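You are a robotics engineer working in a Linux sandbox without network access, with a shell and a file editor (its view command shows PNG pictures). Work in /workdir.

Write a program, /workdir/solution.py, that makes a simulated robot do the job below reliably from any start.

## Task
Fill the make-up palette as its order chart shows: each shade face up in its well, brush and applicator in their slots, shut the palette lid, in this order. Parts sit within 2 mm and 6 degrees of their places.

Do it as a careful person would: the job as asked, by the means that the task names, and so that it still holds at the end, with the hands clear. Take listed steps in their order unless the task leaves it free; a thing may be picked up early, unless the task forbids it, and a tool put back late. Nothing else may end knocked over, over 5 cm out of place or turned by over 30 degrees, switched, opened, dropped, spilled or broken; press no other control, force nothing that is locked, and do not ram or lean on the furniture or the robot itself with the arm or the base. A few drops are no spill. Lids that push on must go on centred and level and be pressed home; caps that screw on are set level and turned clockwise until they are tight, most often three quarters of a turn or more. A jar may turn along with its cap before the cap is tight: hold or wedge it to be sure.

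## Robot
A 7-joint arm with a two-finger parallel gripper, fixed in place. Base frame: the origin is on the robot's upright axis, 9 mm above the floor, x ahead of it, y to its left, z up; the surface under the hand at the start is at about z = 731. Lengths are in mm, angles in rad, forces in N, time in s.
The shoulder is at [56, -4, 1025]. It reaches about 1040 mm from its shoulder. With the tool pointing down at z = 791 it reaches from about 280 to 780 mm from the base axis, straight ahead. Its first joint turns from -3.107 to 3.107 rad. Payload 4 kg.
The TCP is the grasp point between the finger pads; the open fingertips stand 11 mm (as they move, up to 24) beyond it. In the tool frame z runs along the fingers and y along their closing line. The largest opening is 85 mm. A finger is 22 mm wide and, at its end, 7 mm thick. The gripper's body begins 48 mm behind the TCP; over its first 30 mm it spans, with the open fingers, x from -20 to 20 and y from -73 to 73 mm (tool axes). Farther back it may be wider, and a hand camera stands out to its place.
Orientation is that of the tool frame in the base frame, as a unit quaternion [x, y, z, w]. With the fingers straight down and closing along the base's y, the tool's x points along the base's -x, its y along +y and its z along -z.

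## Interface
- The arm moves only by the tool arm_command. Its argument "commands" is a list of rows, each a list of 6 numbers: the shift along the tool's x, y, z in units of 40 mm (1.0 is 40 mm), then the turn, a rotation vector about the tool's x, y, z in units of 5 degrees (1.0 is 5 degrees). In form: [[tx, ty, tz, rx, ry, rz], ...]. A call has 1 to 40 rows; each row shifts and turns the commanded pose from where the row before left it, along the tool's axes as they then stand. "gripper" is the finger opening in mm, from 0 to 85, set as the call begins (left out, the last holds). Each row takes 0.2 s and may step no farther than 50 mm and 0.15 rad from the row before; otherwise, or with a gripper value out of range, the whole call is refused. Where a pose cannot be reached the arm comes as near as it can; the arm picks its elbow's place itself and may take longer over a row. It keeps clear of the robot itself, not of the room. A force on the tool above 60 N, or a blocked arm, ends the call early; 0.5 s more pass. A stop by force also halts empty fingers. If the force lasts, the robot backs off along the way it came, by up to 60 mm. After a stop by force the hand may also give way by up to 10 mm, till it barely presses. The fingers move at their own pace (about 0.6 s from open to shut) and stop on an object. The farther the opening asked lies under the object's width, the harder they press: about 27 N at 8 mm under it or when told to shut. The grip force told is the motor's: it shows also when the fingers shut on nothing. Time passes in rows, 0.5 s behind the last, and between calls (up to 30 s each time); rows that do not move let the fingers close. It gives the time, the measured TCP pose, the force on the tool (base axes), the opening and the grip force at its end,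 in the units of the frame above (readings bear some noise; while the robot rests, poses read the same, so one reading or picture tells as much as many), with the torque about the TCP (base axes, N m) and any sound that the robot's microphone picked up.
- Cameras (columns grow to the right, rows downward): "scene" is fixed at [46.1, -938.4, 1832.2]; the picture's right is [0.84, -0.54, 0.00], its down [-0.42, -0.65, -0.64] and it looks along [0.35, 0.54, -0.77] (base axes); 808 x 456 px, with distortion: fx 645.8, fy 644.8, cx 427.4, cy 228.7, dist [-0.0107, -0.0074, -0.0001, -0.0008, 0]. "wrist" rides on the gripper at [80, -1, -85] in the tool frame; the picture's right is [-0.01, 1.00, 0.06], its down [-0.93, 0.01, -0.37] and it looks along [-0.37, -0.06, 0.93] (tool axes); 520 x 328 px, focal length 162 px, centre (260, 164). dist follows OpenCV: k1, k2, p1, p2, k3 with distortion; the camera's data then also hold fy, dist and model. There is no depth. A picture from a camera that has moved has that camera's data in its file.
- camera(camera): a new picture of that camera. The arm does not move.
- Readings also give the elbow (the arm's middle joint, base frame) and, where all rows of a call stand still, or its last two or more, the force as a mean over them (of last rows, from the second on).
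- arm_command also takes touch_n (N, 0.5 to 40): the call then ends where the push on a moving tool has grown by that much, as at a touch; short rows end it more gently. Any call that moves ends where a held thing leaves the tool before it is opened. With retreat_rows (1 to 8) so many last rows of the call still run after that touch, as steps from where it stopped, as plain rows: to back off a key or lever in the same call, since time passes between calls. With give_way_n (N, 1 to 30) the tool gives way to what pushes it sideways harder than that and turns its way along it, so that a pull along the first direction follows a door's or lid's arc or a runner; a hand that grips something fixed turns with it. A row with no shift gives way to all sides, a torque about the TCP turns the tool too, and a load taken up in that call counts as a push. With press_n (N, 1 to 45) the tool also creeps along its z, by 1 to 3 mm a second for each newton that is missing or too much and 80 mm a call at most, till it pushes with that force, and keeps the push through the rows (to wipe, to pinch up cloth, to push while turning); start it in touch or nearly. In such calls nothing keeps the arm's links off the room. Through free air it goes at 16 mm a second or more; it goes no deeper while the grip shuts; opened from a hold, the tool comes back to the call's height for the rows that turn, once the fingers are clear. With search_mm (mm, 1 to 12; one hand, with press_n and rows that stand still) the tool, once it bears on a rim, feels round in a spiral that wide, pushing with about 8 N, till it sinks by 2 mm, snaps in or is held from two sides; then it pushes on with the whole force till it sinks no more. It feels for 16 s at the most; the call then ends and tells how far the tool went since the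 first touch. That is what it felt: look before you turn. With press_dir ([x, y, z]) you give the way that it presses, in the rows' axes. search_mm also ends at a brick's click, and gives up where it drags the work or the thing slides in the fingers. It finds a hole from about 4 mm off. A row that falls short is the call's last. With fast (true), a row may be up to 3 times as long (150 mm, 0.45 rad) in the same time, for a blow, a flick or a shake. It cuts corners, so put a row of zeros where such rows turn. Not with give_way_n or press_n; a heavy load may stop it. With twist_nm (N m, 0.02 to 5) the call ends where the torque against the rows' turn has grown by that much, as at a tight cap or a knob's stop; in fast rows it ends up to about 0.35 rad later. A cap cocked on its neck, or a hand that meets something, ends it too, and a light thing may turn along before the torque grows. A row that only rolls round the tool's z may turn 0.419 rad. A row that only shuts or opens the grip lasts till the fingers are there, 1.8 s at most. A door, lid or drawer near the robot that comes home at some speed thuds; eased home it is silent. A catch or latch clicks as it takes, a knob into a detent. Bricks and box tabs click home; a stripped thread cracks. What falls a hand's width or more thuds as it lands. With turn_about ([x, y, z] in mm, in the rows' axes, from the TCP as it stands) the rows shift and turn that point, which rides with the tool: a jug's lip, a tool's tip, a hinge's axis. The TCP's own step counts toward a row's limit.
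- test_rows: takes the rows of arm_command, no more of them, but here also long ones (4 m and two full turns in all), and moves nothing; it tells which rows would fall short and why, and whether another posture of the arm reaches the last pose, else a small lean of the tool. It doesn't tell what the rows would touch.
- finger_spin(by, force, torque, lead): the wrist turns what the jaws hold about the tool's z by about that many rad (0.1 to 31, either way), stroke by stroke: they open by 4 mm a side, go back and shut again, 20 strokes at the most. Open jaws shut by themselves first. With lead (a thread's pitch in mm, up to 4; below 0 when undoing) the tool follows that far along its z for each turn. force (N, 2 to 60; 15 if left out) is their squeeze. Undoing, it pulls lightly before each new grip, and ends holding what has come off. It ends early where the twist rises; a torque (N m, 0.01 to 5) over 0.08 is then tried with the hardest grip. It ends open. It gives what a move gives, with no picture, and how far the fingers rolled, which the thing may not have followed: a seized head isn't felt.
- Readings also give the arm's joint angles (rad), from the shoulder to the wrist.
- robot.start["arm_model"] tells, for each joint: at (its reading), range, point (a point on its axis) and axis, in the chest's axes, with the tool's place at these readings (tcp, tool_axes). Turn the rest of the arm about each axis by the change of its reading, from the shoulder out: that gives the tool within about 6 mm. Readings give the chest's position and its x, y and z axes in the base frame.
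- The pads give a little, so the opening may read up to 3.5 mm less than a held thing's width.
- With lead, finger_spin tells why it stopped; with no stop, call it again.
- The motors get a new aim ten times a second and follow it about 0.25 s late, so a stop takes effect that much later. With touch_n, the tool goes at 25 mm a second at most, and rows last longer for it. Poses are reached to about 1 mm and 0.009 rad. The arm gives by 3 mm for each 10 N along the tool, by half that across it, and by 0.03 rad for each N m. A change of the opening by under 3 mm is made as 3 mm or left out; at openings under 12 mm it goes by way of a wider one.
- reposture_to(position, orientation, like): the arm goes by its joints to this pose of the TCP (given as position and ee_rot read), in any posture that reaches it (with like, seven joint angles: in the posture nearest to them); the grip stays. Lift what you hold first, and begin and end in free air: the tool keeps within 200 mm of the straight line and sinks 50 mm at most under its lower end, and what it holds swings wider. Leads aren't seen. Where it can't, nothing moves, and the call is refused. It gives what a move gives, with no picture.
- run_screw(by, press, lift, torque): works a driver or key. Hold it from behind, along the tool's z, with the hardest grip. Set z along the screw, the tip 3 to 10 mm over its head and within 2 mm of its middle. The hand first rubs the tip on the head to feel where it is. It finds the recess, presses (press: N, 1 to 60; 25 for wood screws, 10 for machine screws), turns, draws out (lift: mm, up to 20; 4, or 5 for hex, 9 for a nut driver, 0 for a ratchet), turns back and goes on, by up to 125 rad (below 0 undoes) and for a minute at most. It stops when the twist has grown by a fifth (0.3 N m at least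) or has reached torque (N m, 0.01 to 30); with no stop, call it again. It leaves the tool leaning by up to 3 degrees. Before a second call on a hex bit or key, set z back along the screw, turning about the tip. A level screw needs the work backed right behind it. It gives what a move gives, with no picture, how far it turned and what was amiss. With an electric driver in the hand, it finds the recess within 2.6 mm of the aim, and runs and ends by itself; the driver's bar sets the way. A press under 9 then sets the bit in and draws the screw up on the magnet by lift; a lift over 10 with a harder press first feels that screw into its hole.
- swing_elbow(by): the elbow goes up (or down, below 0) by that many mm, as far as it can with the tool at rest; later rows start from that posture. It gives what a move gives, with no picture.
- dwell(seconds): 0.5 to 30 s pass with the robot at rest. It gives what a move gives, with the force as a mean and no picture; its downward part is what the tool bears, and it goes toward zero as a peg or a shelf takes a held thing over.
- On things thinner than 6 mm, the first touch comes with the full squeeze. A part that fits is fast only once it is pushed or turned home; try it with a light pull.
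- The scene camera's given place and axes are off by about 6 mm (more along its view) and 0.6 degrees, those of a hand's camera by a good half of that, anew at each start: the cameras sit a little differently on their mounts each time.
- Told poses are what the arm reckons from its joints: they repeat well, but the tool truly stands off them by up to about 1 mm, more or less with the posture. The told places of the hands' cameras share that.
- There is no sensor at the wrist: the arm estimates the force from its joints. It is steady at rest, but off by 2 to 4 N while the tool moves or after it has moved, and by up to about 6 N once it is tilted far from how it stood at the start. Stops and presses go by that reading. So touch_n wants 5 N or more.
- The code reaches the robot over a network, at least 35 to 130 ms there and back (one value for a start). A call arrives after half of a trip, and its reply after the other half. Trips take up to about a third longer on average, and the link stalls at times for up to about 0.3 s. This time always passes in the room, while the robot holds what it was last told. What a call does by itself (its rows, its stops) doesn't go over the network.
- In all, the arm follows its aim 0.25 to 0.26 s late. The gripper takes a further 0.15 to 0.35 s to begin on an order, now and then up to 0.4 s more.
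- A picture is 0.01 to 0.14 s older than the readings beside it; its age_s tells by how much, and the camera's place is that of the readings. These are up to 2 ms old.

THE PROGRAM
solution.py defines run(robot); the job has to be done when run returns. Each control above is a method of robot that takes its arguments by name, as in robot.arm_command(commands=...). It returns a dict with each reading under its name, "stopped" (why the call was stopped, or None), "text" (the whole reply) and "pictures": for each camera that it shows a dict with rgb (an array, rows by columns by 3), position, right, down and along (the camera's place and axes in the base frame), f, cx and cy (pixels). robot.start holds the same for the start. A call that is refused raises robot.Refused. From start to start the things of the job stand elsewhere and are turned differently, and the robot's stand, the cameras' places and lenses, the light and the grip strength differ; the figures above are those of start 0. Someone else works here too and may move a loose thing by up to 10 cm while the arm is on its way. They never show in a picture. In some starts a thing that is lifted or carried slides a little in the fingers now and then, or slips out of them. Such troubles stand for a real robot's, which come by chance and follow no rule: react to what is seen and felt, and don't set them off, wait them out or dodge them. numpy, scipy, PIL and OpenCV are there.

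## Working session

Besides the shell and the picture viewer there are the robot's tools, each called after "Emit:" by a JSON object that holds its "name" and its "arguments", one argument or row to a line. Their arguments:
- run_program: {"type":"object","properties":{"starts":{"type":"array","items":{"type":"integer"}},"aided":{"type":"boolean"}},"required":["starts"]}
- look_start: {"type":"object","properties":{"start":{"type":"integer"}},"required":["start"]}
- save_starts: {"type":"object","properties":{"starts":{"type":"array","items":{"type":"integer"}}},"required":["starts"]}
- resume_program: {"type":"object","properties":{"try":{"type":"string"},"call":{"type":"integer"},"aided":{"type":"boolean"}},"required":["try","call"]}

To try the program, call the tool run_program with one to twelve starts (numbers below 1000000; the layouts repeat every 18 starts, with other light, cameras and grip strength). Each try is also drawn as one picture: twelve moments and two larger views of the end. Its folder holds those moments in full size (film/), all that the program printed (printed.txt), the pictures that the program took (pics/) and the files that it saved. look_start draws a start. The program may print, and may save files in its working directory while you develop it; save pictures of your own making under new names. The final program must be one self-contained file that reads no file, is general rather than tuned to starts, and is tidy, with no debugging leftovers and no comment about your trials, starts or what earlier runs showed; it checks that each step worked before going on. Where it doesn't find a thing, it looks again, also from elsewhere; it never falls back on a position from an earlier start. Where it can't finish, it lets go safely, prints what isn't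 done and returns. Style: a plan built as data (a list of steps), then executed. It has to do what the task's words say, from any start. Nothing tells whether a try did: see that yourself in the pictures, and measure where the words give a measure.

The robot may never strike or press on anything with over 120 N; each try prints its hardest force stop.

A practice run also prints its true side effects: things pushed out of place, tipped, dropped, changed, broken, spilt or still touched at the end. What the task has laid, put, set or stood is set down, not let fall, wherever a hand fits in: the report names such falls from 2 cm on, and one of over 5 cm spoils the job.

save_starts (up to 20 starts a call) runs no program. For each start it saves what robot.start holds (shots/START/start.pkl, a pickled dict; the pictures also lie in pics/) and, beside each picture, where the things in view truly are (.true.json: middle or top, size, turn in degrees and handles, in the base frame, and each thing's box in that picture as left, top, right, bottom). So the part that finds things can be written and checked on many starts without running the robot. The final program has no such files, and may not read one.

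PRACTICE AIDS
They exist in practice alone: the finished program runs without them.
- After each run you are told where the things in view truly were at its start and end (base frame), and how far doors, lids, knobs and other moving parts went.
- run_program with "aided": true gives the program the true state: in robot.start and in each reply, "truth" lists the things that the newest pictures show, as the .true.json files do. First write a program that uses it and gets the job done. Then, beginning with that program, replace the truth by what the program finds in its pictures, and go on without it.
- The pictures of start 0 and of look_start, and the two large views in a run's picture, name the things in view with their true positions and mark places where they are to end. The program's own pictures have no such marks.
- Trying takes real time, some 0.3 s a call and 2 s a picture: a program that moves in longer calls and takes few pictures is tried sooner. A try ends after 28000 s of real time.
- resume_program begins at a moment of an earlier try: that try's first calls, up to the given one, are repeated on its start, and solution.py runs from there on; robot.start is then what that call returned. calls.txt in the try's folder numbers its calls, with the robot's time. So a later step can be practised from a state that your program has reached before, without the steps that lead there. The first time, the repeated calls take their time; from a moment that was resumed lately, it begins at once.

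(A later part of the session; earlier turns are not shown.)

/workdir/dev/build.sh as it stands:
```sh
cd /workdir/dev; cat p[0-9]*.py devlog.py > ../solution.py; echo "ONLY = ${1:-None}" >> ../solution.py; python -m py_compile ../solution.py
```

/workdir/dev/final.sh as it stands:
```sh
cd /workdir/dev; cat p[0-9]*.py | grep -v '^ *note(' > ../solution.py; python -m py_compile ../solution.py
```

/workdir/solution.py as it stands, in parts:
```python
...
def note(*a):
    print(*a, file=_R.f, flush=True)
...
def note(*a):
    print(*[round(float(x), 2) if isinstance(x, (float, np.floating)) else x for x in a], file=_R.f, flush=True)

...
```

Emit:
{"name": "run_program", "arguments": {
  "starts": [720031],
  "aided": true
}}

```text
start 720031: the program ran to its end; ended at 193 s after 125 calls; force stops 0; side effects: none; picture: runs/048_start720031/film.png
truly, at the start (base frame, mm): cream eyeshadow middle [496.0, 149.0, 737.0], turned 148.0 degrees; gold eyeshadow middle [588.0, 480.0, 737.0], turned 22.0 degrees; orange eyeshadow middle [801.0, -33.0, 737.0], turned 20.0 degrees; pink eyeshadow middle [729.0, -43.0, 737.0], turned -13.0 degrees; red eyeshadow middle [419.0, 250.0, 737.0], turned -38.0 degrees; purple eyeshadow middle [621.0, -29.0, 737.0], turned -59.0 degrees; teal eyeshadow middle [728.0, 429.0, 737.0], turned 125.0 degrees; brown eyeshadow middle [502.0, 225.0, 737.0], turned 72.0 degrees; black eyeshadow middle [599.0, 368.0, 737.0], turned 171.0 degrees; pink blusher middle [405.0, 81.0, 737.0], turned 66.0 degrees; brown bronzer middle [608.0, 534.0, 737.0], turned -111.0 degrees; eye brush middle [656.0, -107.0, 743.0], turned -50.0 degrees; sponge applicator middle [636.0, -196.0, 736.0], turned -81.0 degrees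; palette lid middle [697.0, 173.0, 803.0], turned to 112.2 degrees (shut 0.0, open 125.0); blue eyeshadow middle [530.0, 10.0, 737.0], turned -139.0 degrees; grey swab cup middle [565.0, -351.0, 753.0], turned -138.0 degrees
truly, at the end (base frame, mm): cream eyeshadow middle [496.0, 149.0, 737.0], turned 148.0 degrees; gold eyeshadow middle [588.0, 480.0, 737.0], turned 22.0 degrees; orange eyeshadow middle [801.0, -33.0, 737.0], turned 20.0 degrees; pink eyeshadow middle [729.0, -43.0, 737.0], turned -13.0 degrees; red eyeshadow middle [419.0, 250.0, 737.0], turned -38.0 degrees; purple eyeshadow middle [621.0, -29.0, 737.0], turned -59.0 degrees; teal eyeshadow middle [728.0, 429.0, 737.0], turned 125.0 degrees; brown eyeshadow middle [502.0, 225.0, 737.0], turned 72.0 degrees; black eyeshadow middle [599.0, 368.0, 737.0], turned 171.0 degrees; pink blusher middle [637.0, 105.0, 747.0], turned 94.0 degrees; brown bronzer middle [583.0, 102.0, 747.0], turned -86.0 degrees; eye brush middle [656.0, -107.0, 743.0], turned -50.0 degrees; sponge applicator middle [636.0, -196.0, 736.0], turned -81.0 degrees; palette lid middle [698.0, 172.0, 802.0], turned to 113.5 degrees (shut 0.0, open 125.0); palette case middle [606.0, 166.0, 742.0], turned -86.0 degrees; blue eyeshadow middle [530.0, 10.0, 737.0], turned -139.0 degrees
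truly, parts that move: palette lid turns from 0 (shut) to 125 (open) degrees: 112.2 at the start, 112.2 to 113.5 on the way, 113.5 at the end
Setback in step 'fill the front oblong well': the thing in the fingers is fixed in place
The palette is filled and shut.
```

```bash
cd /workdir; sed -n '/STEP fill the front oblong/,$p' runs/048_start720031/dev.txt | grep -v "^route" | cut -c1-150 | head -48; grep "^lift" runs/048_start720031/dev.txt
```

```text
STEP fill the front oblong well
   #61 arm_ 1 {'gripper': 50.0} t 98.2 [627.9, 176.0, 817.3] w 50.4 F [1.7, -0.2, 0.5] q7 0.4   
   #62 arm_ 10 {} t 101.5 [667.9, -162.2, 861.9] w 50.4 F [1.9, -1.1, -1.1] q7 0.6   
   #63 arm_ 1 {'gripper': 85.0} t 102.9 [668.5, -161.3, 862.1] w 85.1 F [1.2, -1.3, -0.1] q7 0.6   
   #64 picture 21
locate 1 P(oblong [ 634.4 -151.   740.7] y90.0 w1 d15.2 p0.0 b0.0)
fitted P(oblong [ 633.7 -152.8  740.7] y93.4 w1 d15.2 p0.0 b0.0) False TRUE [[608.0, 534.0, 737.0], -111.0, 0]
   #65 repo 0 {} t 104.2 [667.6, -160.7, 862.8] w 85.1 F [1.8, 0.4, 0.6] q7 0.5   
   #66 arm_ 1 {'gripper': 48.7} t 105.7 [667.8, -160.7, 862.9] w 49.1 F [1.7, 0.5, 0.5] q7 0.5   
   #67 arm_ 10 {} t 109.0 [634.1, -152.2, 785.2] w 49.1 F [2.0, -0.8, 1.7] q7 -0.5   
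grasp G([ 633.7 -152.8  753.3] [-87.   0.   0.] w33.7 o49 tw0 True)
   #68 arm_ 17 {'touch_n': 6} t 112.7 [633.8, -152.8, 753.8] w 49.1 F [0.4, -2.9, 2.3] q7 -0.5 in row 15: the force on the tool changed b  
floor 0.47
   #69 arm_ 2 {} t 113.7 [633.7, -152.8, 759.1] w 49.1 F [2.3, -1.5, -0.3] q7 -0.5   
   #70 arm_ 1 {'gripper': 28.7} t 115.7 [634.1, -152.7, 758.9] w 34.0 F [3.5, -1.2, -1.0] q7 -0.5   
   #71 arm_ 1 {'gripper': 28.7} t 116.5 [634.1, -152.7, 758.8] w 34.0 F [3.2, 2.3, -1.7] q7 -0.5   
pick 34.0 33.72 0.47 TRUE [[608.0, 534.0, 737.0], -111.0, 0]
   #72 arm_ 2 {} t 117.5 [634.2, -152.7, 758.9] w 34.0 F [4.3, -1.8, -13.4] q7 -0.5   
lift 6.44
   #73 arm_ 2 {} t 118.5 [634.2, -152.7, 759.2] w 34.0 F [2.5, 1.4, -2.1] q7 -0.5   
   #74 arm_ 1 {'gripper': 43.0} t 119.8 [634.3, -152.6, 759.6] w 42.8 F [1.6, -1.0, -0.8] q7 -0.5   
TROUBLE the thing in the fingers is fixed in place
   #75 arm_ 4 {} t 121.2 [633.7, -153.0, 795.0] w 42.8 F [3.0, 0.2, -1.9] q7 -0.6   
   #76 repo 0 {} t 122.1 [633.5, -153.0, 794.6] w 42.8 F [1.1, -1.0, -1.7] q7 -0.6   
   #77 arm_ 20 {} t 126.8 [579.1, 507.6, 912.9] w 42.8 F [-0.2, -0.8, -0.6] q7 0.5   
   #78 arm_ 1 {'gripper': 85.0} t 128.7 [578.8, 506.9, 913.1] w 85.1 F [0.6, 0.0, 0.4] q7 0.5   
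   #79 picture 22
locate 1 P(oblong [608.  534.  740.7] y160.0 w1 d7.4 p0.0 b0.0)
fitted P(oblong [608.  534.1 740.7] y158.6 w1 d7.4 p0.0 b0.0) False TRUE [[608.0, 534.0, 737.0], -111.0, 0]
   #80 repo 0 {} t 129.9 [578.7, 507.0, 912.8] w 85.1 F [1.4, 0.6, -0.9] q7 0.5   
   #81 arm_ 1 {'gripper': 60.6} t 131.1 [578.8, 507.0, 913.1] w 60.5 F [1.4, 0.6, -1.0] q7 0.5   
   #82 arm_ 5 {} t 132.8 [607.3, 531.2, 785.6] w 60.5 F [1.6, 1.1, -0.8] q7 0.9   
grasp G([607.  531.7 753.4] [69. 16.  0.] w45.6 o61 tw90 False)
   #83 arm_ 17 {'touch_n': 6} t 136.5 [607.8, 531.4, 753.9] w 60.5 F [1.5, 1.0, 2.0] q7 0.9 in row 16: the force on the tool changed b  
floor 0.52
   #84 arm_ 2 {} t 137.6 [606.8, 532.0, 757.0] w 60.5 F [1.7, -0.3, 0.0] q7 0.9   
   #85 arm_ 1 {'gripper': 40.6} t 139.6 [606.9, 531.9, 756.9] w 45.2 F [1.7, -0.2, 0.0] q7 0.9   
   #86 arm_ 1 {'gripper': 40.6} t 140.4 [606.9, 531.9, 756.9] w 45.2 F [1.8, -0.2, 0.0] q7 0.9   
pick 45.2 45.63 2.84 TRUE [[608.0, 534.0, 737.0], -112.0, 0]
   #87 arm_ 2 {} t 141.4 [606.5, 531.6, 763.1] w 45.2 F [2.3, 1.1, -2.1] q7 0.9   
lift 0.14
   #88 arm_ 4 {} t 142.9 [607.1, 531.5, 789.0] w 45.2 F [1.7, 1.0, 0.7] q7 0.9   
   #89 arm_ 10 {} t 145.5 [517.6, 334.5, 786.4] w 45.2 F [1.5, 0.1, -1.1] q7 1.6   
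   #90 arm_ 19 {'touch_n': 6} t 149.1 [518.7, 333.8, 757.0] w 45.2 F [-0.4, 1.1, 1.9] q7 1.7 in row 15: the force on the tool changed b  
aside 0.0 -1.0 [ 1.07  1.03  0.93  1.69  1.81 -0.97  1.67] TRUE [[520.0, 336.0, 737.0], -110.0, 0]
leave brown bronzer G([607.  531.7 753.4] [69. 16.  0.] w45.6 o61 tw90 False)
   #91 picture 23
   #92 arm_ 1 {'gripper': 54.6} t 150.5 [518.0, 334.6, 756.9] w 54.4 F [0.4, 1.4, 0.2] q7 1.7   
lift 0.54
lift 6.44
lift 0.14
lift 0.14
```

```bash
cd /workdir; mkdir -p dev/bak48; cp dev/p[0-9]*.py dev/bak48; bash dev/final.sh; cp solution.py dev/final_v5.py; awk 'length>100{print FILENAME": "FNR}' solution.py; bash dev/build.sh
```

```text
(no output)
```

Emit:
{"name": "run_program", "arguments": {
  "starts": [9000,9001,9002,9003,9004,9005,9006,9007,9008],
  "aided": true
}}

```text
start 9000: the program ran to its end; ended at 672 s after 503 calls; force stops 0; side effects: none; picture: runs/049_start9000/film.png
truly, at the start (base frame, mm): cream eyeshadow middle [379.0, -517.0, 736.0], turned 161.0 degrees; gold eyeshadow middle [348.0, 133.0, 736.0], turned -135.0 degrees; orange eyeshadow middle [582.0, 133.0, 736.0], turned -139.0 degrees; pink eyeshadow middle [730.0, -10.0, 736.0], turned 176.0 degrees; red eyeshadow middle [377.0, -113.0, 736.0], turned 16.0 degrees; purple eyeshadow middle [404.0, -225.0, 736.0], turned -78.0 degrees; teal eyeshadow middle [740.0, -310.0, 736.0], turned -3.0 degrees; brown eyeshadow middle [387.0, -18.0, 736.0], turned 45.0 degrees; black eyeshadow middle [323.0, -249.0, 736.0], turned -61.0 degrees; pink blusher middle [762.0, 161.0, 736.0], turned 119.0 degrees; brown bronzer middle [722.0, 99.0, 736.0], turned 39.0 degrees; eye brush middle [604.0, -434.0, 734.0], turned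 -75.0 degrees; sponge applicator middle [505.0, -524.0, 734.0], turned 91.0 degrees; palette lid middle [637.0, -169.0, 807.0], turned to 111.3 degrees (shut 0.0, open 125.0); blue eyeshadow middle [453.0, -340.0, 736.0], turned -86.0 degrees; palette case middle [541.0, -163.0, 741.0], turned -94.0 degrees
truly, at the end (base frame, mm): cream eyeshadow middle [580.0, -115.0, 747.0], turned -173.0 degrees; gold eyeshadow middle [577.0, -152.0, 747.0], turned -142.0 degrees; orange eyeshadow middle [575.0, -190.0, 747.0], turned -153.0 degrees; pink eyeshadow middle [542.0, -113.0, 747.0], turned -127.0 degrees; red eyeshadow middle [540.0, -150.0, 747.0], turned 23.0 degrees; purple eyeshadow middle [538.0, -187.0, 747.0], turned -57.0 degrees; teal eyeshadow middle [506.0, -111.0, 747.0], turned -14.0 degrees; brown eyeshadow middle [504.0, -147.0, 747.0], turned 47.0 degrees; black eyeshadow middle [501.0, -185.0, 747.0], turned -40.0 degrees; pink blusher middle [564.0, -232.0, 747.0], turned 87.0 degrees; brown bronzer middle [507.0, -229.0, 747.0], turned 86.0 degrees; eye brush middle [574.0, -83.0, 746.0], turned -94.0 degrees; sponge applicator middle [516.0, -79.0, 746.0], turned 86.0 degrees; palette lid middle [539.0, -163.0, 754.0], turned to -0.0 degrees (shut 0.0, open 125.0); palette case middle [540.0, -163.0, 741.0], turned -94.0 degrees; blue eyeshadow middle [453.0, -341.0, 736.0], turned -86.0 degrees
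truly, parts that move: palette lid turns from 0 (shut) to 125 (open) degrees: 111.3 at the start, -0 to 113.1 on the way, -0 at the end
The palette is filled and shut.

start 9001: the program ran to its end; ended at 849 s after 578 calls; force stops 0; side effects: none; picture: runs/049_start9001/film.png
truly, at the start (base frame, mm): cream eyeshadow middle [435.0, 209.0, 748.0], turned 53.0 degrees; gold eyeshadow middle [447.0, 43.0, 748.0], turned -162.0 degrees; orange eyeshadow middle [684.0, 382.0, 748.0], turned 87.0 degrees; pink eyeshadow middle [669.0, 108.0, 748.0], turned -42.0 degrees; red eyeshadow middle [474.0, 478.0, 748.0], turned -130.0 degrees; purple eyeshadow middle [633.0, 571.0, 748.0], turned -144.0 degrees; teal eyeshadow middle [763.0, -20.0, 748.0], turned -98.0 degrees; brown eyeshadow middle [540.0, 492.0, 748.0], turned 123.0 degrees; black eyeshadow middle [355.0, 581.0, 748.0], turned 64.0 degrees; pink blusher middle [476.0, 555.0, 748.0], turned -46.0 degrees; brown bronzer middle [338.0, 221.0, 748.0], turned 102.0 degrees; eye brush middle [483.0, -3.0, 747.0], turned -118.0 degrees; sponge applicator middle [673.0, -29.0, 747.0], turned -103.0 degrees; palette lid middle [644.0, 266.0, 818.0], turned to 112.3 degrees (shut 0.0, open 125.0); grey swab cup middle [489.0, -236.0, 766.0], turned -75.0 degrees; price ticket middle [630.0, -220.0, 771.0], turned -89.0 degrees
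truly, at the end (base frame, mm): cream eyeshadow middle [583.0, 314.0, 759.0], turned 40.0 degrees; gold eyeshadow middle [584.0, 277.0, 759.0], turned -154.0 degrees; orange eyeshadow middle [584.0, 241.0, 759.0], turned 139.0 degrees; pink eyeshadow middle [547.0, 314.0, 759.0], turned -81.0 degrees; red eyeshadow middle [548.0, 277.0, 759.0], turned -153.0 degrees; purple eyeshadow middle [547.0, 240.0, 759.0], turned -168.0 degrees; teal eyeshadow middle [510.0, 313.0, 759.0], turned -122.0 degrees; brown eyeshadow middle [511.0, 276.0, 759.0], turned 92.0 degrees; black eyeshadow middle [511.0, 240.0, 759.0], turned 34.0 degrees; pink blusher middle [576.0, 198.0, 759.0], turned -89.0 degrees; brown bronzer middle [520.0, 197.0, 759.0], turned 91.0 degrees; eye brush middle [575.0, 346.0, 758.0], turned -89.0 degrees; sponge applicator middle [517.0, 345.0, 758.0], turned -90.0 degrees; palette lid middle [546.0, 264.0, 766.0], turned to -0.0 degrees (shut 0.0, open 125.0); palette case middle [548.0, 264.0, 754.0], turned -89.0 degrees; blue eyeshadow middle [546.0, 101.0, 748.0], turned -68.0 degrees
truly, parts that move: palette lid turns from 0 (shut) to 125 (open) degrees: 112.3 at the start, -0 to 115.1 on the way, -0 at the end
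The palette is filled and shut.

start 9002: the program ran to its end; ended at 735 s after 513 calls; force stops 0; side effects: none; picture: runs/049_start9002/film.png
truly, at the start (base frame, mm): cream eyeshadow middle [740.0, 67.0, 748.0], turned -116.0 degrees; gold eyeshadow middle [484.0, 69.0, 748.0], turned -121.0 degrees; orange eyeshadow middle [426.0, -39.0, 748.0], turned -119.0 degrees; pink eyeshadow middle [418.0, 177.0, 748.0], turned -10.0 degrees; red eyeshadow middle [361.0, 201.0, 748.0], turned -165.0 degrees; purple eyeshadow middle [466.0, 323.0, 748.0], turned 35.0 degrees; teal eyeshadow middle [397.0, 468.0, 748.0], turned 58.0 degrees; brown eyeshadow middle [658.0, -147.0, 748.0], turned 71.0 degrees; black eyeshadow middle [696.0, 267.0, 748.0], turned -135.0 degrees; pink blusher middle [743.0, -33.0, 748.0], turned -143.0 degrees; brown bronzer middle [322.0, 417.0, 748.0], turned 1.0 degrees; eye brush middle [529.0, -16.0, 747.0], turned -67.0 degrees; sponge applicator middle [528.0, -159.0, 747.0], turned -79.0 degrees; palette lid middle [685.0, 206.0, 808.0], turned to 125.0 degrees (shut 0.0, open 125.0); blue eyeshadow middle [571.0, 45.0, 748.0], turned -52.0 degrees; palette case middle [580.0, 198.0, 753.0], turned -86.0 degrees
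truly, at the end (base frame, mm): cream eyeshadow middle [611.0, 249.0, 758.0], turned 158.0 degrees; gold eyeshadow middle [614.0, 214.0, 758.0], turned -122.0 degrees; orange eyeshadow middle [617.0, 178.0, 758.0], turned -120.0 degrees; pink eyeshadow middle [576.0, 247.0, 758.0], turned -21.0 degrees; red eyeshadow middle [579.0, 211.0, 758.0], turned 178.0 degrees; purple eyeshadow middle [581.0, 176.0, 758.0], turned 24.0 degrees; teal eyeshadow middle [540.0, 244.0, 758.0], turned 33.0 degrees; brown eyeshadow middle [543.0, 208.0, 758.0], turned 76.0 degrees; black eyeshadow middle [546.0, 173.0, 758.0], turned 100.0 degrees; pink blusher middle [612.0, 136.0, 758.0], turned -86.0 degrees; brown bronzer middle [557.0, 132.0, 758.0], turned -86.0 degrees; eye brush middle [602.0, 280.0, 757.0], turned -86.0 degrees; sponge applicator middle [545.0, 275.0, 757.0], turned -86.0 degrees; palette lid middle [578.0, 198.0, 765.0], turned to -0.0 degrees (shut 0.0, open 125.0); palette case middle [579.0, 199.0, 753.0], turned -86.0 degrees; blue eyeshadow middle [571.0, 45.0, 748.0], turned -52.0 degrees
truly, parts that move: palette lid turns from 0 (shut) to 125 (open) degrees: 125 at the start, -0 to 125 on the way, -0 at the end
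The palette is filled and shut.

start 9003: the program ran to its end; ended at 796 s after 541 calls; force stops 0; side effects: none; picture: runs/049_start9003/film.png
truly, at the start (base frame, mm): cream eyeshadow middle [537.0, 320.0, 753.0], turned -175.0 degrees; gold eyeshadow middle [477.0, 154.0, 753.0], turned 31.0 degrees; orange eyeshadow middle [713.0, -146.0, 753.0], turned -3.0 degrees; pink eyeshadow middle [730.0, 145.0, 753.0], turned -83.0 degrees; red eyeshadow middle [604.0, 339.0, 753.0], turned 172.0 degrees; purple eyeshadow middle [648.0, 203.0, 753.0], turned 149.0 degrees; teal eyeshadow middle [423.0, 248.0, 753.0], turned -170.0 degrees; brown eyeshadow middle [407.0, -70.0, 753.0], turned 162.0 degrees; black eyeshadow middle [674.0, -38.0, 753.0], turned -109.0 degrees; pink blusher middle [771.0, 386.0, 753.0], turned 22.0 degrees; brown bronzer middle [527.0, -182.0, 753.0], turned 134.0 degrees; eye brush middle [434.0, -180.0, 752.0], turned -84.0 degrees; sponge applicator middle [664.0, -309.0, 752.0], turned -126.0 degrees; palette lid middle [661.0, 26.0, 813.0], turned to 117.9 degrees (shut 0.0, open 125.0); blue eyeshadow middle [471.0, -107.0, 753.0], turned -63.0 degrees; palette case middle [570.0, 34.0, 758.0], turned -95.0 degrees
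truly, at the end (base frame, mm): cream eyeshadow middle [607.0, 76.0, 763.0], turned 165.0 degrees; gold eyeshadow middle [604.0, 43.0, 763.0], turned 25.0 degrees; orange eyeshadow middle [602.0, 11.0, 763.0], turned 8.0 degrees; pink eyeshadow middle [575.0, 78.0, 763.0], turned -11.0 degrees; red eyeshadow middle [572.0, 46.0, 763.0], turned 156.0 degrees; purple eyeshadow middle [569.0, 13.0, 763.0], turned 146.0 degrees; teal eyeshadow middle [542.0, 81.0, 763.0], turned 170.0 degrees; brown eyeshadow middle [540.0, 48.0, 763.0], turned 166.0 degrees; black eyeshadow middle [537.0, 16.0, 763.0], turned 112.0 degrees; pink blusher middle [591.0, -27.0, 763.0], turned 86.0 degrees; brown bronzer middle [541.0, -23.0, 763.0], turned 86.0 degrees; eye brush middle [602.0, 105.0, 762.0], turned -95.0 degrees; sponge applicator middle [551.0, 109.0, 762.0], turned -95.0 degrees; palette lid middle [570.0, 35.0, 769.0], turned to -0.0 degrees (shut 0.0, open 125.0); palette case middle [571.0, 35.0, 758.0], turned -95.0 degrees; blue eyeshadow middle [471.0, -107.0, 753.0], turned -63.0 degrees
truly, parts that move: palette lid turns from 0 (shut) to 125 (open) degrees: 117.9 at the start, -0 to 119.6 on the way, -0 at the end
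The palette is filled and shut.

start 9004: the program ran to its end; ended at 712 s after 503 calls; force stops 0; side effects: none; picture: runs/049_start9004/film.png
truly, at the start (base frame, mm): cream eyeshadow middle [738.0, -112.0, 739.0], turned 132.0 degrees; gold eyeshadow middle [328.0, 214.0, 739.0], turned 146.0 degrees; orange eyeshadow middle [621.0, 457.0, 739.0], turned -88.0 degrees; pink eyeshadow middle [765.0, 118.0, 739.0], turned -125.0 degrees; red eyeshadow middle [474.0, 395.0, 739.0], turned -157.0 degrees; purple eyeshadow middle [504.0, 156.0, 739.0], turned -18.0 degrees; teal eyeshadow middle [430.0, 496.0, 739.0], turned -57.0 degrees; brown eyeshadow middle [562.0, 90.0, 739.0], turned -150.0 degrees; black eyeshadow middle [521.0, 341.0, 739.0], turned 131.0 degrees; pink blusher middle [461.0, 632.0, 739.0], turned 134.0 degrees; brown bronzer middle [517.0, 571.0, 739.0], turned 139.0 degrees; eye brush middle [712.0, -3.0, 738.0], turned -36.0 degrees; sponge applicator middle [764.0, -11.0, 738.0], turned -73.0 degrees; palette lid middle [719.0, 307.0, 804.0], turned to 118.1 degrees (shut 0.0, open 125.0); green eyeshadow middle [521.0, 501.0, 739.0], turned -47.0 degrees
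truly, at the end (base frame, mm): cream eyeshadow middle [641.0, 301.0, 749.0], turned 159.0 degrees; gold eyeshadow middle [665.0, 274.0, 749.0], turned 148.0 degrees; orange eyeshadow middle [688.0, 248.0, 749.0], turned -93.0 degrees; pink eyeshadow middle [614.0, 278.0, 749.0], turned -113.0 degrees; red eyeshadow middle [638.0, 251.0, 749.0], turned -150.0 degrees; purple eyeshadow middle [662.0, 225.0, 749.0], turned -1.0 degrees; teal eyeshadow middle [588.0, 254.0, 749.0], turned -60.0 degrees; brown eyeshadow middle [611.0, 228.0, 749.0], turned -129.0 degrees; black eyeshadow middle [635.0, 201.0, 749.0], turned 131.0 degrees; pink blusher middle [709.0, 211.0, 749.0], turned 132.0 degrees; brown bronzer middle [668.0, 175.0, 749.0], turned 132.0 degrees; eye brush middle [615.0, 320.0, 748.0], turned -49.0 degrees; sponge applicator middle [572.0, 283.0, 748.0], turned -49.0 degrees; palette lid middle [645.0, 241.0, 756.0], turned to -0.0 degrees (shut 0.0, open 125.0); palette case middle [646.0, 242.0, 744.0], turned -49.0 degrees; blue eyeshadow middle [656.0, 84.0, 739.0], turned -70.0 degrees
truly, parts that move: palette lid turns from 0 (shut) to 125 (open) degrees: 118.1 at the start, -0 to 125 on the way, -0 at the end
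The palette is filled and shut.

start 9005: the program ran to its end; ended at 926 s after 682 calls; force stops 0; side effects: none; picture: runs/049_start9005/film.png
truly, at the start (base frame, mm): cream eyeshadow middle [749.0, 31.0, 744.0], turned -87.0 degrees; gold eyeshadow middle [367.0, 1.0, 744.0], turned 166.0 degrees; orange eyeshadow middle [581.0, -242.0, 744.0], turned 0.0 degrees; pink eyeshadow middle [602.0, 308.0, 744.0], turned 112.0 degrees; red eyeshadow middle [449.0, 416.0, 744.0], turned -130.0 degrees; purple eyeshadow middle [549.0, 373.0, 744.0], turned 3.0 degrees; teal eyeshadow middle [688.0, -41.0, 744.0], turned 25.0 degrees; brown eyeshadow middle [677.0, 429.0, 744.0], turned 87.0 degrees; black eyeshadow middle [757.0, 172.0, 744.0], turned -38.0 degrees; pink blusher middle [471.0, 153.0, 744.0], turned 19.0 degrees; brown bronzer middle [513.0, 303.0, 744.0], turned 34.0 degrees; eye brush middle [487.0, -88.0, 743.0], turned -69.0 degrees; sponge applicator middle [702.0, -172.0, 743.0], turned -83.0 degrees; palette lid middle [685.0, 132.0, 810.0], turned to 113.5 degrees (shut 0.0, open 125.0)
truly, at the end (base frame, mm): cream eyeshadow middle [625.0, 177.0, 754.0], turned -105.0 degrees; gold eyeshadow middle [627.0, 142.0, 754.0], turned 161.0 degrees; orange eyeshadow middle [628.0, 108.0, 754.0], turned 16.0 degrees; pink eyeshadow middle [590.0, 175.0, 754.0], turned 101.0 degrees; red eyeshadow middle [592.0, 141.0, 754.0], turned -149.0 degrees; purple eyeshadow middle [593.0, 106.0, 754.0], turned -9.0 degrees; teal eyeshadow middle [556.0, 173.0, 754.0], turned 28.0 degrees; brown eyeshadow middle [557.0, 139.0, 754.0], turned 75.0 degrees; black eyeshadow middle [559.0, 104.0, 754.0], turned -55.0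 degrees; pink blusher middle [622.0, 67.0, 754.0], turned 93.0 degrees; brown bronzer middle [569.0, 64.0, 754.0], turned 93.0 degrees; eye brush middle [615.0, 207.0, 753.0], turned -87.0 degrees; sponge applicator middle [561.0, 204.0, 753.0], turned -87.0 degrees; palette lid middle [592.0, 129.0, 761.0], turned to -0.0 degrees (shut 0.0, open 125.0); palette case middle [593.0, 129.0, 749.0], turned -87.0 degrees; blue eyeshadow middle [519.0, -32.0, 744.0], turned -81.0 degrees
truly, parts that move: palette lid turns from 0 (shut) to 125 (open) degrees: 113.5 at the start, -0 to 113.7 on the way, -0 at the end
Setback in step 'fill the hinge-side right round well': the fingers did not close on the part
Setback in step 'fill the front centre round well': stopped in row 6: the held thing left the tool; the commanded pose is now the measured one
Setback in step 'fill the hinge-side tool slot': stopped in row 14: the held thing left the tool; the commanded pose is now the measured one
Setback in step 'fill the hinge-side tool slot': a finger came down on something beside the part
Setback in step 'fill the hinge-side tool slot': the fingers did not close on the part
Setback in step 'fill the hinge-side tool slot': the fingers did not close on the part
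Setback in step 'fill the hinge-side tool slot': the fingers did not close on the part
The palette is filled and shut.

start 9006: the program ran to its end; ended at 789 s after 551 calls; force stops 0; side effects: none; picture: runs/049_start9006/film.png
truly, at the start (base frame, mm): cream eyeshadow middle [529.0, -96.0, 751.0], turned 165.0 degrees; gold eyeshadow middle [634.0, 462.0, 751.0], turned -128.0 degrees; orange eyeshadow middle [750.0, 463.0, 751.0], turned 2.0 degrees; pink eyeshadow middle [634.0, 245.0, 751.0], turned -3.0 degrees; red eyeshadow middle [553.0, 326.0, 751.0], turned 170.0 degrees; purple eyeshadow middle [535.0, 274.0, 751.0], turned 105.0 degrees; teal eyeshadow middle [425.0, -261.0, 751.0], turned -31.0 degrees; brown eyeshadow middle [471.0, 365.0, 751.0], turned -160.0 degrees; black eyeshadow middle [479.0, 281.0, 751.0], turned 101.0 degrees; pink blusher middle [750.0, -83.0, 751.0], turned 161.0 degrees; brown bronzer middle [440.0, -85.0, 751.0], turned -55.0 degrees; eye brush middle [686.0, -78.0, 750.0], turned -78.0 degrees; sponge applicator middle [476.0, -129.0, 750.0], turned -94.0 degrees; palette lid middle [661.0, 101.0, 813.0], turned to 114.1 degrees (shut 0.0, open 125.0); blue eyeshadow middle [474.0, -28.0, 751.0], turned -84.0 degrees; grey swab cup middle [519.0, -397.0, 767.0], turned -43.0 degrees
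truly, at the end (base frame, mm): cream eyeshadow middle [609.0, 148.0, 761.0], turned 162.0 degrees; gold eyeshadow middle [608.0, 115.0, 761.0], turned -127.0 degrees; orange eyeshadow middle [607.0, 82.0, 761.0], turned 8.0 degrees; pink eyeshadow middle [577.0, 149.0, 761.0], turned 84.0 degrees; red eyeshadow middle [575.0, 116.0, 761.0], turned 157.0 degrees; purple eyeshadow middle [574.0, 84.0, 761.0], turned 94.0 degrees; teal eyeshadow middle [544.0, 150.0, 761.0], turned -18.0 degrees; brown eyeshadow middle [543.0, 117.0, 761.0], turned 176.0 degrees; black eyeshadow middle [542.0, 85.0, 761.0], turned 79.0 degrees; pink blusher middle [598.0, 44.0, 761.0], turned 88.0 degrees; brown bronzer middle [548.0, 46.0, 761.0], turned -92.0 degrees; eye brush middle [603.0, 177.0, 760.0], turned -92.0 degrees; sponge applicator middle [552.0, 178.0, 760.0], turned -92.0 degrees; palette lid middle [574.0, 105.0, 767.0], turned to -0.0 degrees (shut 0.0, open 125.0); palette case middle [575.0, 105.0, 756.0], turned -92.0 degrees; blue eyeshadow middle [474.0, -28.0, 751.0], turned -84.0 degrees
truly, parts that move: palette lid turns from 0 (shut) to 125 (open) degrees: 114.1 at the start, -0 to 116.3 on the way, -0 at the end
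Setback in step 'fill the hinge-side tool slot': the fingers did not close on the part
The palette is filled and shut.

start 9007: the program ran to its end; ended at 877 s after 602 calls; force stops 0; side effects: none; picture: runs/049_start9007/film.png
truly, at the start (base frame, mm): cream eyeshadow middle [427.0, 49.0, 739.0], turned -83.0 degrees; gold eyeshadow middle [761.0, 306.0, 739.0], turned -86.0 degrees; orange eyeshadow middle [783.0, 219.0, 739.0], turned -83.0 degrees; pink eyeshadow middle [342.0, 195.0, 739.0], turned -83.0 degrees; red eyeshadow middle [781.0, 146.0, 739.0], turned 59.0 degrees; purple eyeshadow middle [680.0, -142.0, 739.0], turned -161.0 degrees; teal eyeshadow middle [439.0, -33.0, 739.0], turned -126.0 degrees; brown eyeshadow middle [553.0, -183.0, 739.0], turned 60.0 degrees; black eyeshadow middle [608.0, 356.0, 739.0], turned 144.0 degrees; pink blusher middle [730.0, 103.0, 739.0], turned -128.0 degrees; brown bronzer middle [751.0, -114.0, 739.0], turned -168.0 degrees; eye brush middle [447.0, -156.0, 738.0], turned -131.0 degrees; sponge applicator middle [700.0, -240.0, 738.0], turned -60.0 degrees; palette lid middle [674.0, 56.0, 800.0], turned to 116.6 degrees (shut 0.0, open 125.0); blue eyeshadow middle [586.0, -132.0, 739.0], turned -71.0 degrees; palette case middle [584.0, 58.0, 744.0], turned -91.0 degrees
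truly, at the end (base frame, mm): cream eyeshadow middle [618.0, 102.0, 749.0], turned -83.0 degrees; gold eyeshadow middle [617.0, 70.0, 749.0], turned -106.0 degrees; orange eyeshadow middle [616.0, 36.0, 749.0], turned -76.0 degrees; pink eyeshadow middle [585.0, 104.0, 749.0], turned -100.0 degrees; red eyeshadow middle [585.0, 71.0, 749.0], turned 65.0 degrees; purple eyeshadow middle [584.0, 37.0, 749.0], turned -161.0 degrees; teal eyeshadow middle [552.0, 104.0, 749.0], turned -128.0 degrees; brown eyeshadow middle [551.0, 71.0, 749.0], turned 74.0 degrees; black eyeshadow middle [551.0, 38.0, 749.0], turned 128.0 degrees; pink blusher middle [608.0, -2.0, 749.0], turned -92.0 degrees; brown bronzer middle [557.0, -1.0, 749.0], turned 89.0 degrees; eye brush middle [612.0, 132.0, 748.0], turned -92.0 degrees; sponge applicator middle [560.0, 133.0, 748.0], turned -91.0 degrees; palette lid middle [583.0, 59.0, 755.0], turned to -0.0 degrees (shut 0.0, open 125.0); palette case middle [584.0, 59.0, 744.0], turned -91.0 degrees; blue eyeshadow middle [586.0, -132.0, 739.0], turned -71.0 degrees
truly, parts that move: palette lid turns from 0 (shut) to 125 (open) degrees: 116.6 at the start, -0 to 117.4 on the way, -0 at the end
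Setback in step 'fill the hinge-side left round well': stopped in row 3: the held thing left the tool; the commanded pose is now the measured one
The palette is filled and shut.

start 9008: the program ran to its end; ended at 702 s after 534 calls; force stops 0; side effects: none; picture: runs/049_start9008/film.png
truly, at the start (base frame, mm): cream eyeshadow middle [719.0, 215.0, 744.0], turned 119.0 degrees; gold eyeshadow middle [518.0, 206.0, 744.0], turned -116.0 degrees; orange eyeshadow middle [456.0, -196.0, 744.0], turned 60.0 degrees; pink eyeshadow middle [393.0, -293.0, 744.0], turned 99.0 degrees; red eyeshadow middle [604.0, -185.0, 744.0], turned -169.0 degrees; purple eyeshadow middle [473.0, -280.0, 744.0], turned 53.0 degrees; teal eyeshadow middle [647.0, 283.0, 744.0], turned 102.0 degrees; brown eyeshadow middle [444.0, 102.0, 744.0], turned 61.0 degrees; black eyeshadow middle [405.0, 288.0, 744.0], turned -87.0 degrees; pink blusher middle [622.0, 157.0, 744.0], turned 106.0 degrees; brown bronzer middle [573.0, 228.0, 744.0], turned -149.0 degrees; eye brush middle [548.0, -249.0, 745.0], turned -102.0 degrees; sponge applicator middle [588.0, -364.0, 743.0], turned -76.0 degrees; palette lid middle [690.0, -1.0, 807.0], turned to 125.0 degrees (shut 0.0, open 125.0); blue eyeshadow middle [477.0, -137.0, 744.0], turned -68.0 degrees; palette case middle [579.0, 7.0, 750.0], turned -94.0 degrees
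truly, at the end (base frame, mm): cream eyeshadow middle [620.0, 54.0, 755.0], turned 114.0 degrees; gold eyeshadow middle [617.0, 17.0, 755.0], turned -131.0 degrees; orange eyeshadow middle [614.0, -21.0, 755.0], turned 64.0 degrees; pink eyeshadow middle [582.0, 57.0, 755.0], turned 125.0 degrees; red eyeshadow middle [579.0, 19.0, 755.0], turned -164.0 degrees; purple eyeshadow middle [576.0, -18.0, 755.0], turned 76.0 degrees; teal eyeshadow middle [545.0, 59.0, 755.0], turned 93.0 degrees; brown eyeshadow middle [542.0, 22.0, 755.0], turned 48.0 degrees; black eyeshadow middle [540.0, -16.0, 755.0], turned -112.0 degrees; pink blusher middle [602.0, -64.0, 755.0], turned 86.0 degrees; brown bronzer middle [544.0, -60.0, 755.0], turned -94.0 degrees; eye brush middle [614.0, 87.0, 754.0], turned -93.0 degrees; sponge applicator middle [555.0, 92.0, 754.0], turned -94.0 degrees; palette lid middle [578.0, 6.0, 762.0], turned to -0.0 degrees (shut 0.0, open 125.0); palette case middle [579.0, 6.0, 750.0], turned -94.0 degrees; blue eyeshadow middle [477.0, -137.0, 744.0], turned -68.0 degrees
truly, parts that move: palette lid turns from 0 (shut) to 125 (open) degrees: 125 at the start, -0 to 125 on the way, -0 at the end
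Setback in step 'fill the front left round well': the fingers did not close on the part
The palette is filled and shut.
```

```bash
cd /workdir; cp dev/final_v5.py solution.py; cat runs/049_*/dev.txt | grep "^lift" | awk '{print $2}' | sort -n | sed -n '1,3p;$p' | tr '\n' ' '; echo; cat runs/049_*/dev.txt | grep "^lift" | awk '{print $2}' | sort -n | tail -5 | tr '\n' ' '; echo; cat runs/049_*/dev.txt | grep "^cling" | awk '{print $4,$2}' | sort -n | head -6 | tr '\n' ';'; echo; grep -c "^locate" runs/049_*/dev.txt
```

```text
-0.54 -0.52 -0.51 0.8 
0.66 0.67 0.75 0.76 0.8 
5.54 cream;6.46 cream;6.71 cream;6.73 cream;8.47 cream;8.5 cream;
runs/049_start9000/dev.txt:16
runs/049_start9001/dev.txt:18
runs/049_start9002/dev.txt:16
runs/049_start9003/dev.txt:17
runs/049_start9004/dev.txt:16
runs/049_start9005/dev.txt:28
runs/049_start9006/dev.txt:19
runs/049_start9007/dev.txt:21
runs/049_start9008/dev.txt:18
```

```bash
cd /workdir; grep -H "^cling cream" runs/049_*/dev.txt | awk '$4<9' | cut -c10-230; sed -n '/STEP fill the hinge-side tool/,/STEP fill the front tool/p' runs/049_start9005/dev.txt | grep -E "^(fitted|grasp|pick|floor|TROUBLE|aside|held)|picture" | sed 's/ p0.0 b0.0//; s/^ *#[0-9]* picture/pic/' | tr '\n' '|' | sed 's/TROUBLE[^|]*|/&\n/g' | cut -c1-900
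```

```text
start9001/dev.txt:cling cream eyeshadow 6.46 3.3 32.8 TRUE [[583.0, 315.0, 759.0], 40.0, 0] [[5, 5, 4, 6, 7, 7, 7, 7, 7, 2, 5, 4, 4, 4, 4, 6], [9, 6, 3, 5, 5, 5, 5, 5, 8, 4, 6, 7, 7, 5, 4, 4]]
start9001/dev.txt:cling cream eyeshadow 6.73 3.3 36.7 TRUE [[583.0, 315.0, 759.0], 40.0, 0] [[8, 5, 3, 6, 7, 8, 7, 6, 7, 3, 3, 1, 3, 3, 3, 3], [7, 5, 4, 5, 7, 8, 7, 7, 9, 6, 5, 4, 3, 2, 1, 3]]
start9001/dev.txt:cling cream eyeshadow 5.54 3.3 40.9 TRUE [[583.0, 315.0, 759.0], 40.0, 0] [[5, 4, 2, 6, 8, 7, 5, 5, 6, 5, 4, 5, 5, 3, 2, 5], [8, 6, 4, 8, 8, 9, 10, 10, 12, 10, 5, 12, 6, 5, 5, 4]]
start9001/dev.txt:cling cream eyeshadow 6.71 3.3 44.8 TRUE [[583.0, 315.0, 759.0], 40.0, 0] [[7, 4, 3, 6, 9, 8, 7, 6, 7, 5, 3, 3, 1, 3, 5, 6], [8, 6, 5, 7, 9, 11, 11, 9, 9, 7, 6, 7, 14, 10, 2, 3]]
start9002/dev.txt:cling cream eyeshadow 8.5 3.3 31.8 TRUE [[611.0, 249.0, 758.0], 157.0, 0] [[20, 16, 8, 6, 7, 10, 9, 8, 8, 8, 5, 3, 2, 2, 3, 5], [19, 13, 8, 4, 6, 10, 11, 10, 9, 9, 3, 3, 3, 2, 4, 4]]
start9008/dev.txt:cling cream eyeshadow 8.47 3.3 33.6 TRUE [[620.0, 54.0, 755.0], 113.0, 0] [[11, 12, 10, 6, 4, 6, 7, 8, 9, 8, 6, 3, 3, 2, 2, 3], [13, 12, 9, 5, 3, 6, 7, 8, 9, 9, 6, 4, 2, 1, 2, 2]]
pic 117|fitted P(tool [486.1 -88.8 745.3] y21.1 w11 d5.4) False TRUE [[487.0, -88.0, 743.0], -69.0, 0]|grasp G([483.3 -89.9 762.7] [21.  0.  0.] w9.9 o25 tw0 True)|floor 0.5|pick 9.9 9.93 0.5 TRUE [[486.0, -88.0, 743.0], -69.0, 0]|TROUBLE stopped in row 14: the held thing left the tool; the commanded pose is now the measured one|
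pic 118|fitted P(tool [613.6 198.6 760.2] y10.0 w11 d5.6) False TRUE [[613.0, 199.0, 758.0], -80.0, 0]|grasp G([610.7 198.  777.6] [10.  0.  0.] w9.9 o25 tw0 False)|floor 3.7|TROUBLE a finger came down on something beside the part|
pic 119|fitted P(tool [613.4 198.5 760.2] y9.8 w11 d5.1) False TRUE [[613.0, 199.0, 758.0], -80.0, 0]|grasp G([594.6 195.3 777.6] [10.  0.  0.] w9.9 o25 tw0 False)|floor 3.6|pick 0.0 9.93 18.5 TRUE [[613.0, 200.0, 757.0], -80.0, 0]|TROUBLE the fingers did not close on the part|
pic 120|fitted P(tool [613.3 199.1 760.2] y10.6 w11 d7.3) False TRUE [[613.0, 200.0, 758.0], -80.0, 0]|grasp G([610.4 198.6 777.6] [11.  0.  0.] w9.9 o25 tw0 False)|floor 3.7|pick 0.0 9.93 18.6 TRUE [[613.0, 202.0, 757.0], -80.0, 0]|TROUBLE the fingers did not close on the part|
pic 121|fitted P(tool [612.6 202.3 760.1] y9.9 w11 d4.8) False TRUE [[612.0, 203.0, 757.0], -77.0, 27]|grasp G([593.9 199.1 777.6] [10.  0.  0.] w9.9 o25 tw0 False)|floor 3.7|pick 0.0 5.96 18.6 TRUE [[616.0, 207.0, 753.0], -87.0, 0]|TROUBLE the fingers did not close on the part|
pic 122|fitted P(tool [616.  206.6 755.6] y2.8 w11 d4.2) False TRUE [[616.0, 207.0, 753.0], -87.0, 0]|pic 123|pic 124|
```

```bash
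cd /workdir; cmp solution.py dev/final_v5.py && md5sum solution.py && grep -c "note(" solution.py && grep -n "note(" solution.py
```

```text
02087488442b5ef17408df117248e263  solution.py
3
1314:    def take_note(self, view, centre, reach, well):
1357:            seen = self.take_note(view, middle, 300, well)
1364:            part = view and self.best(well, self.take_note(view, place, 130, well))
```

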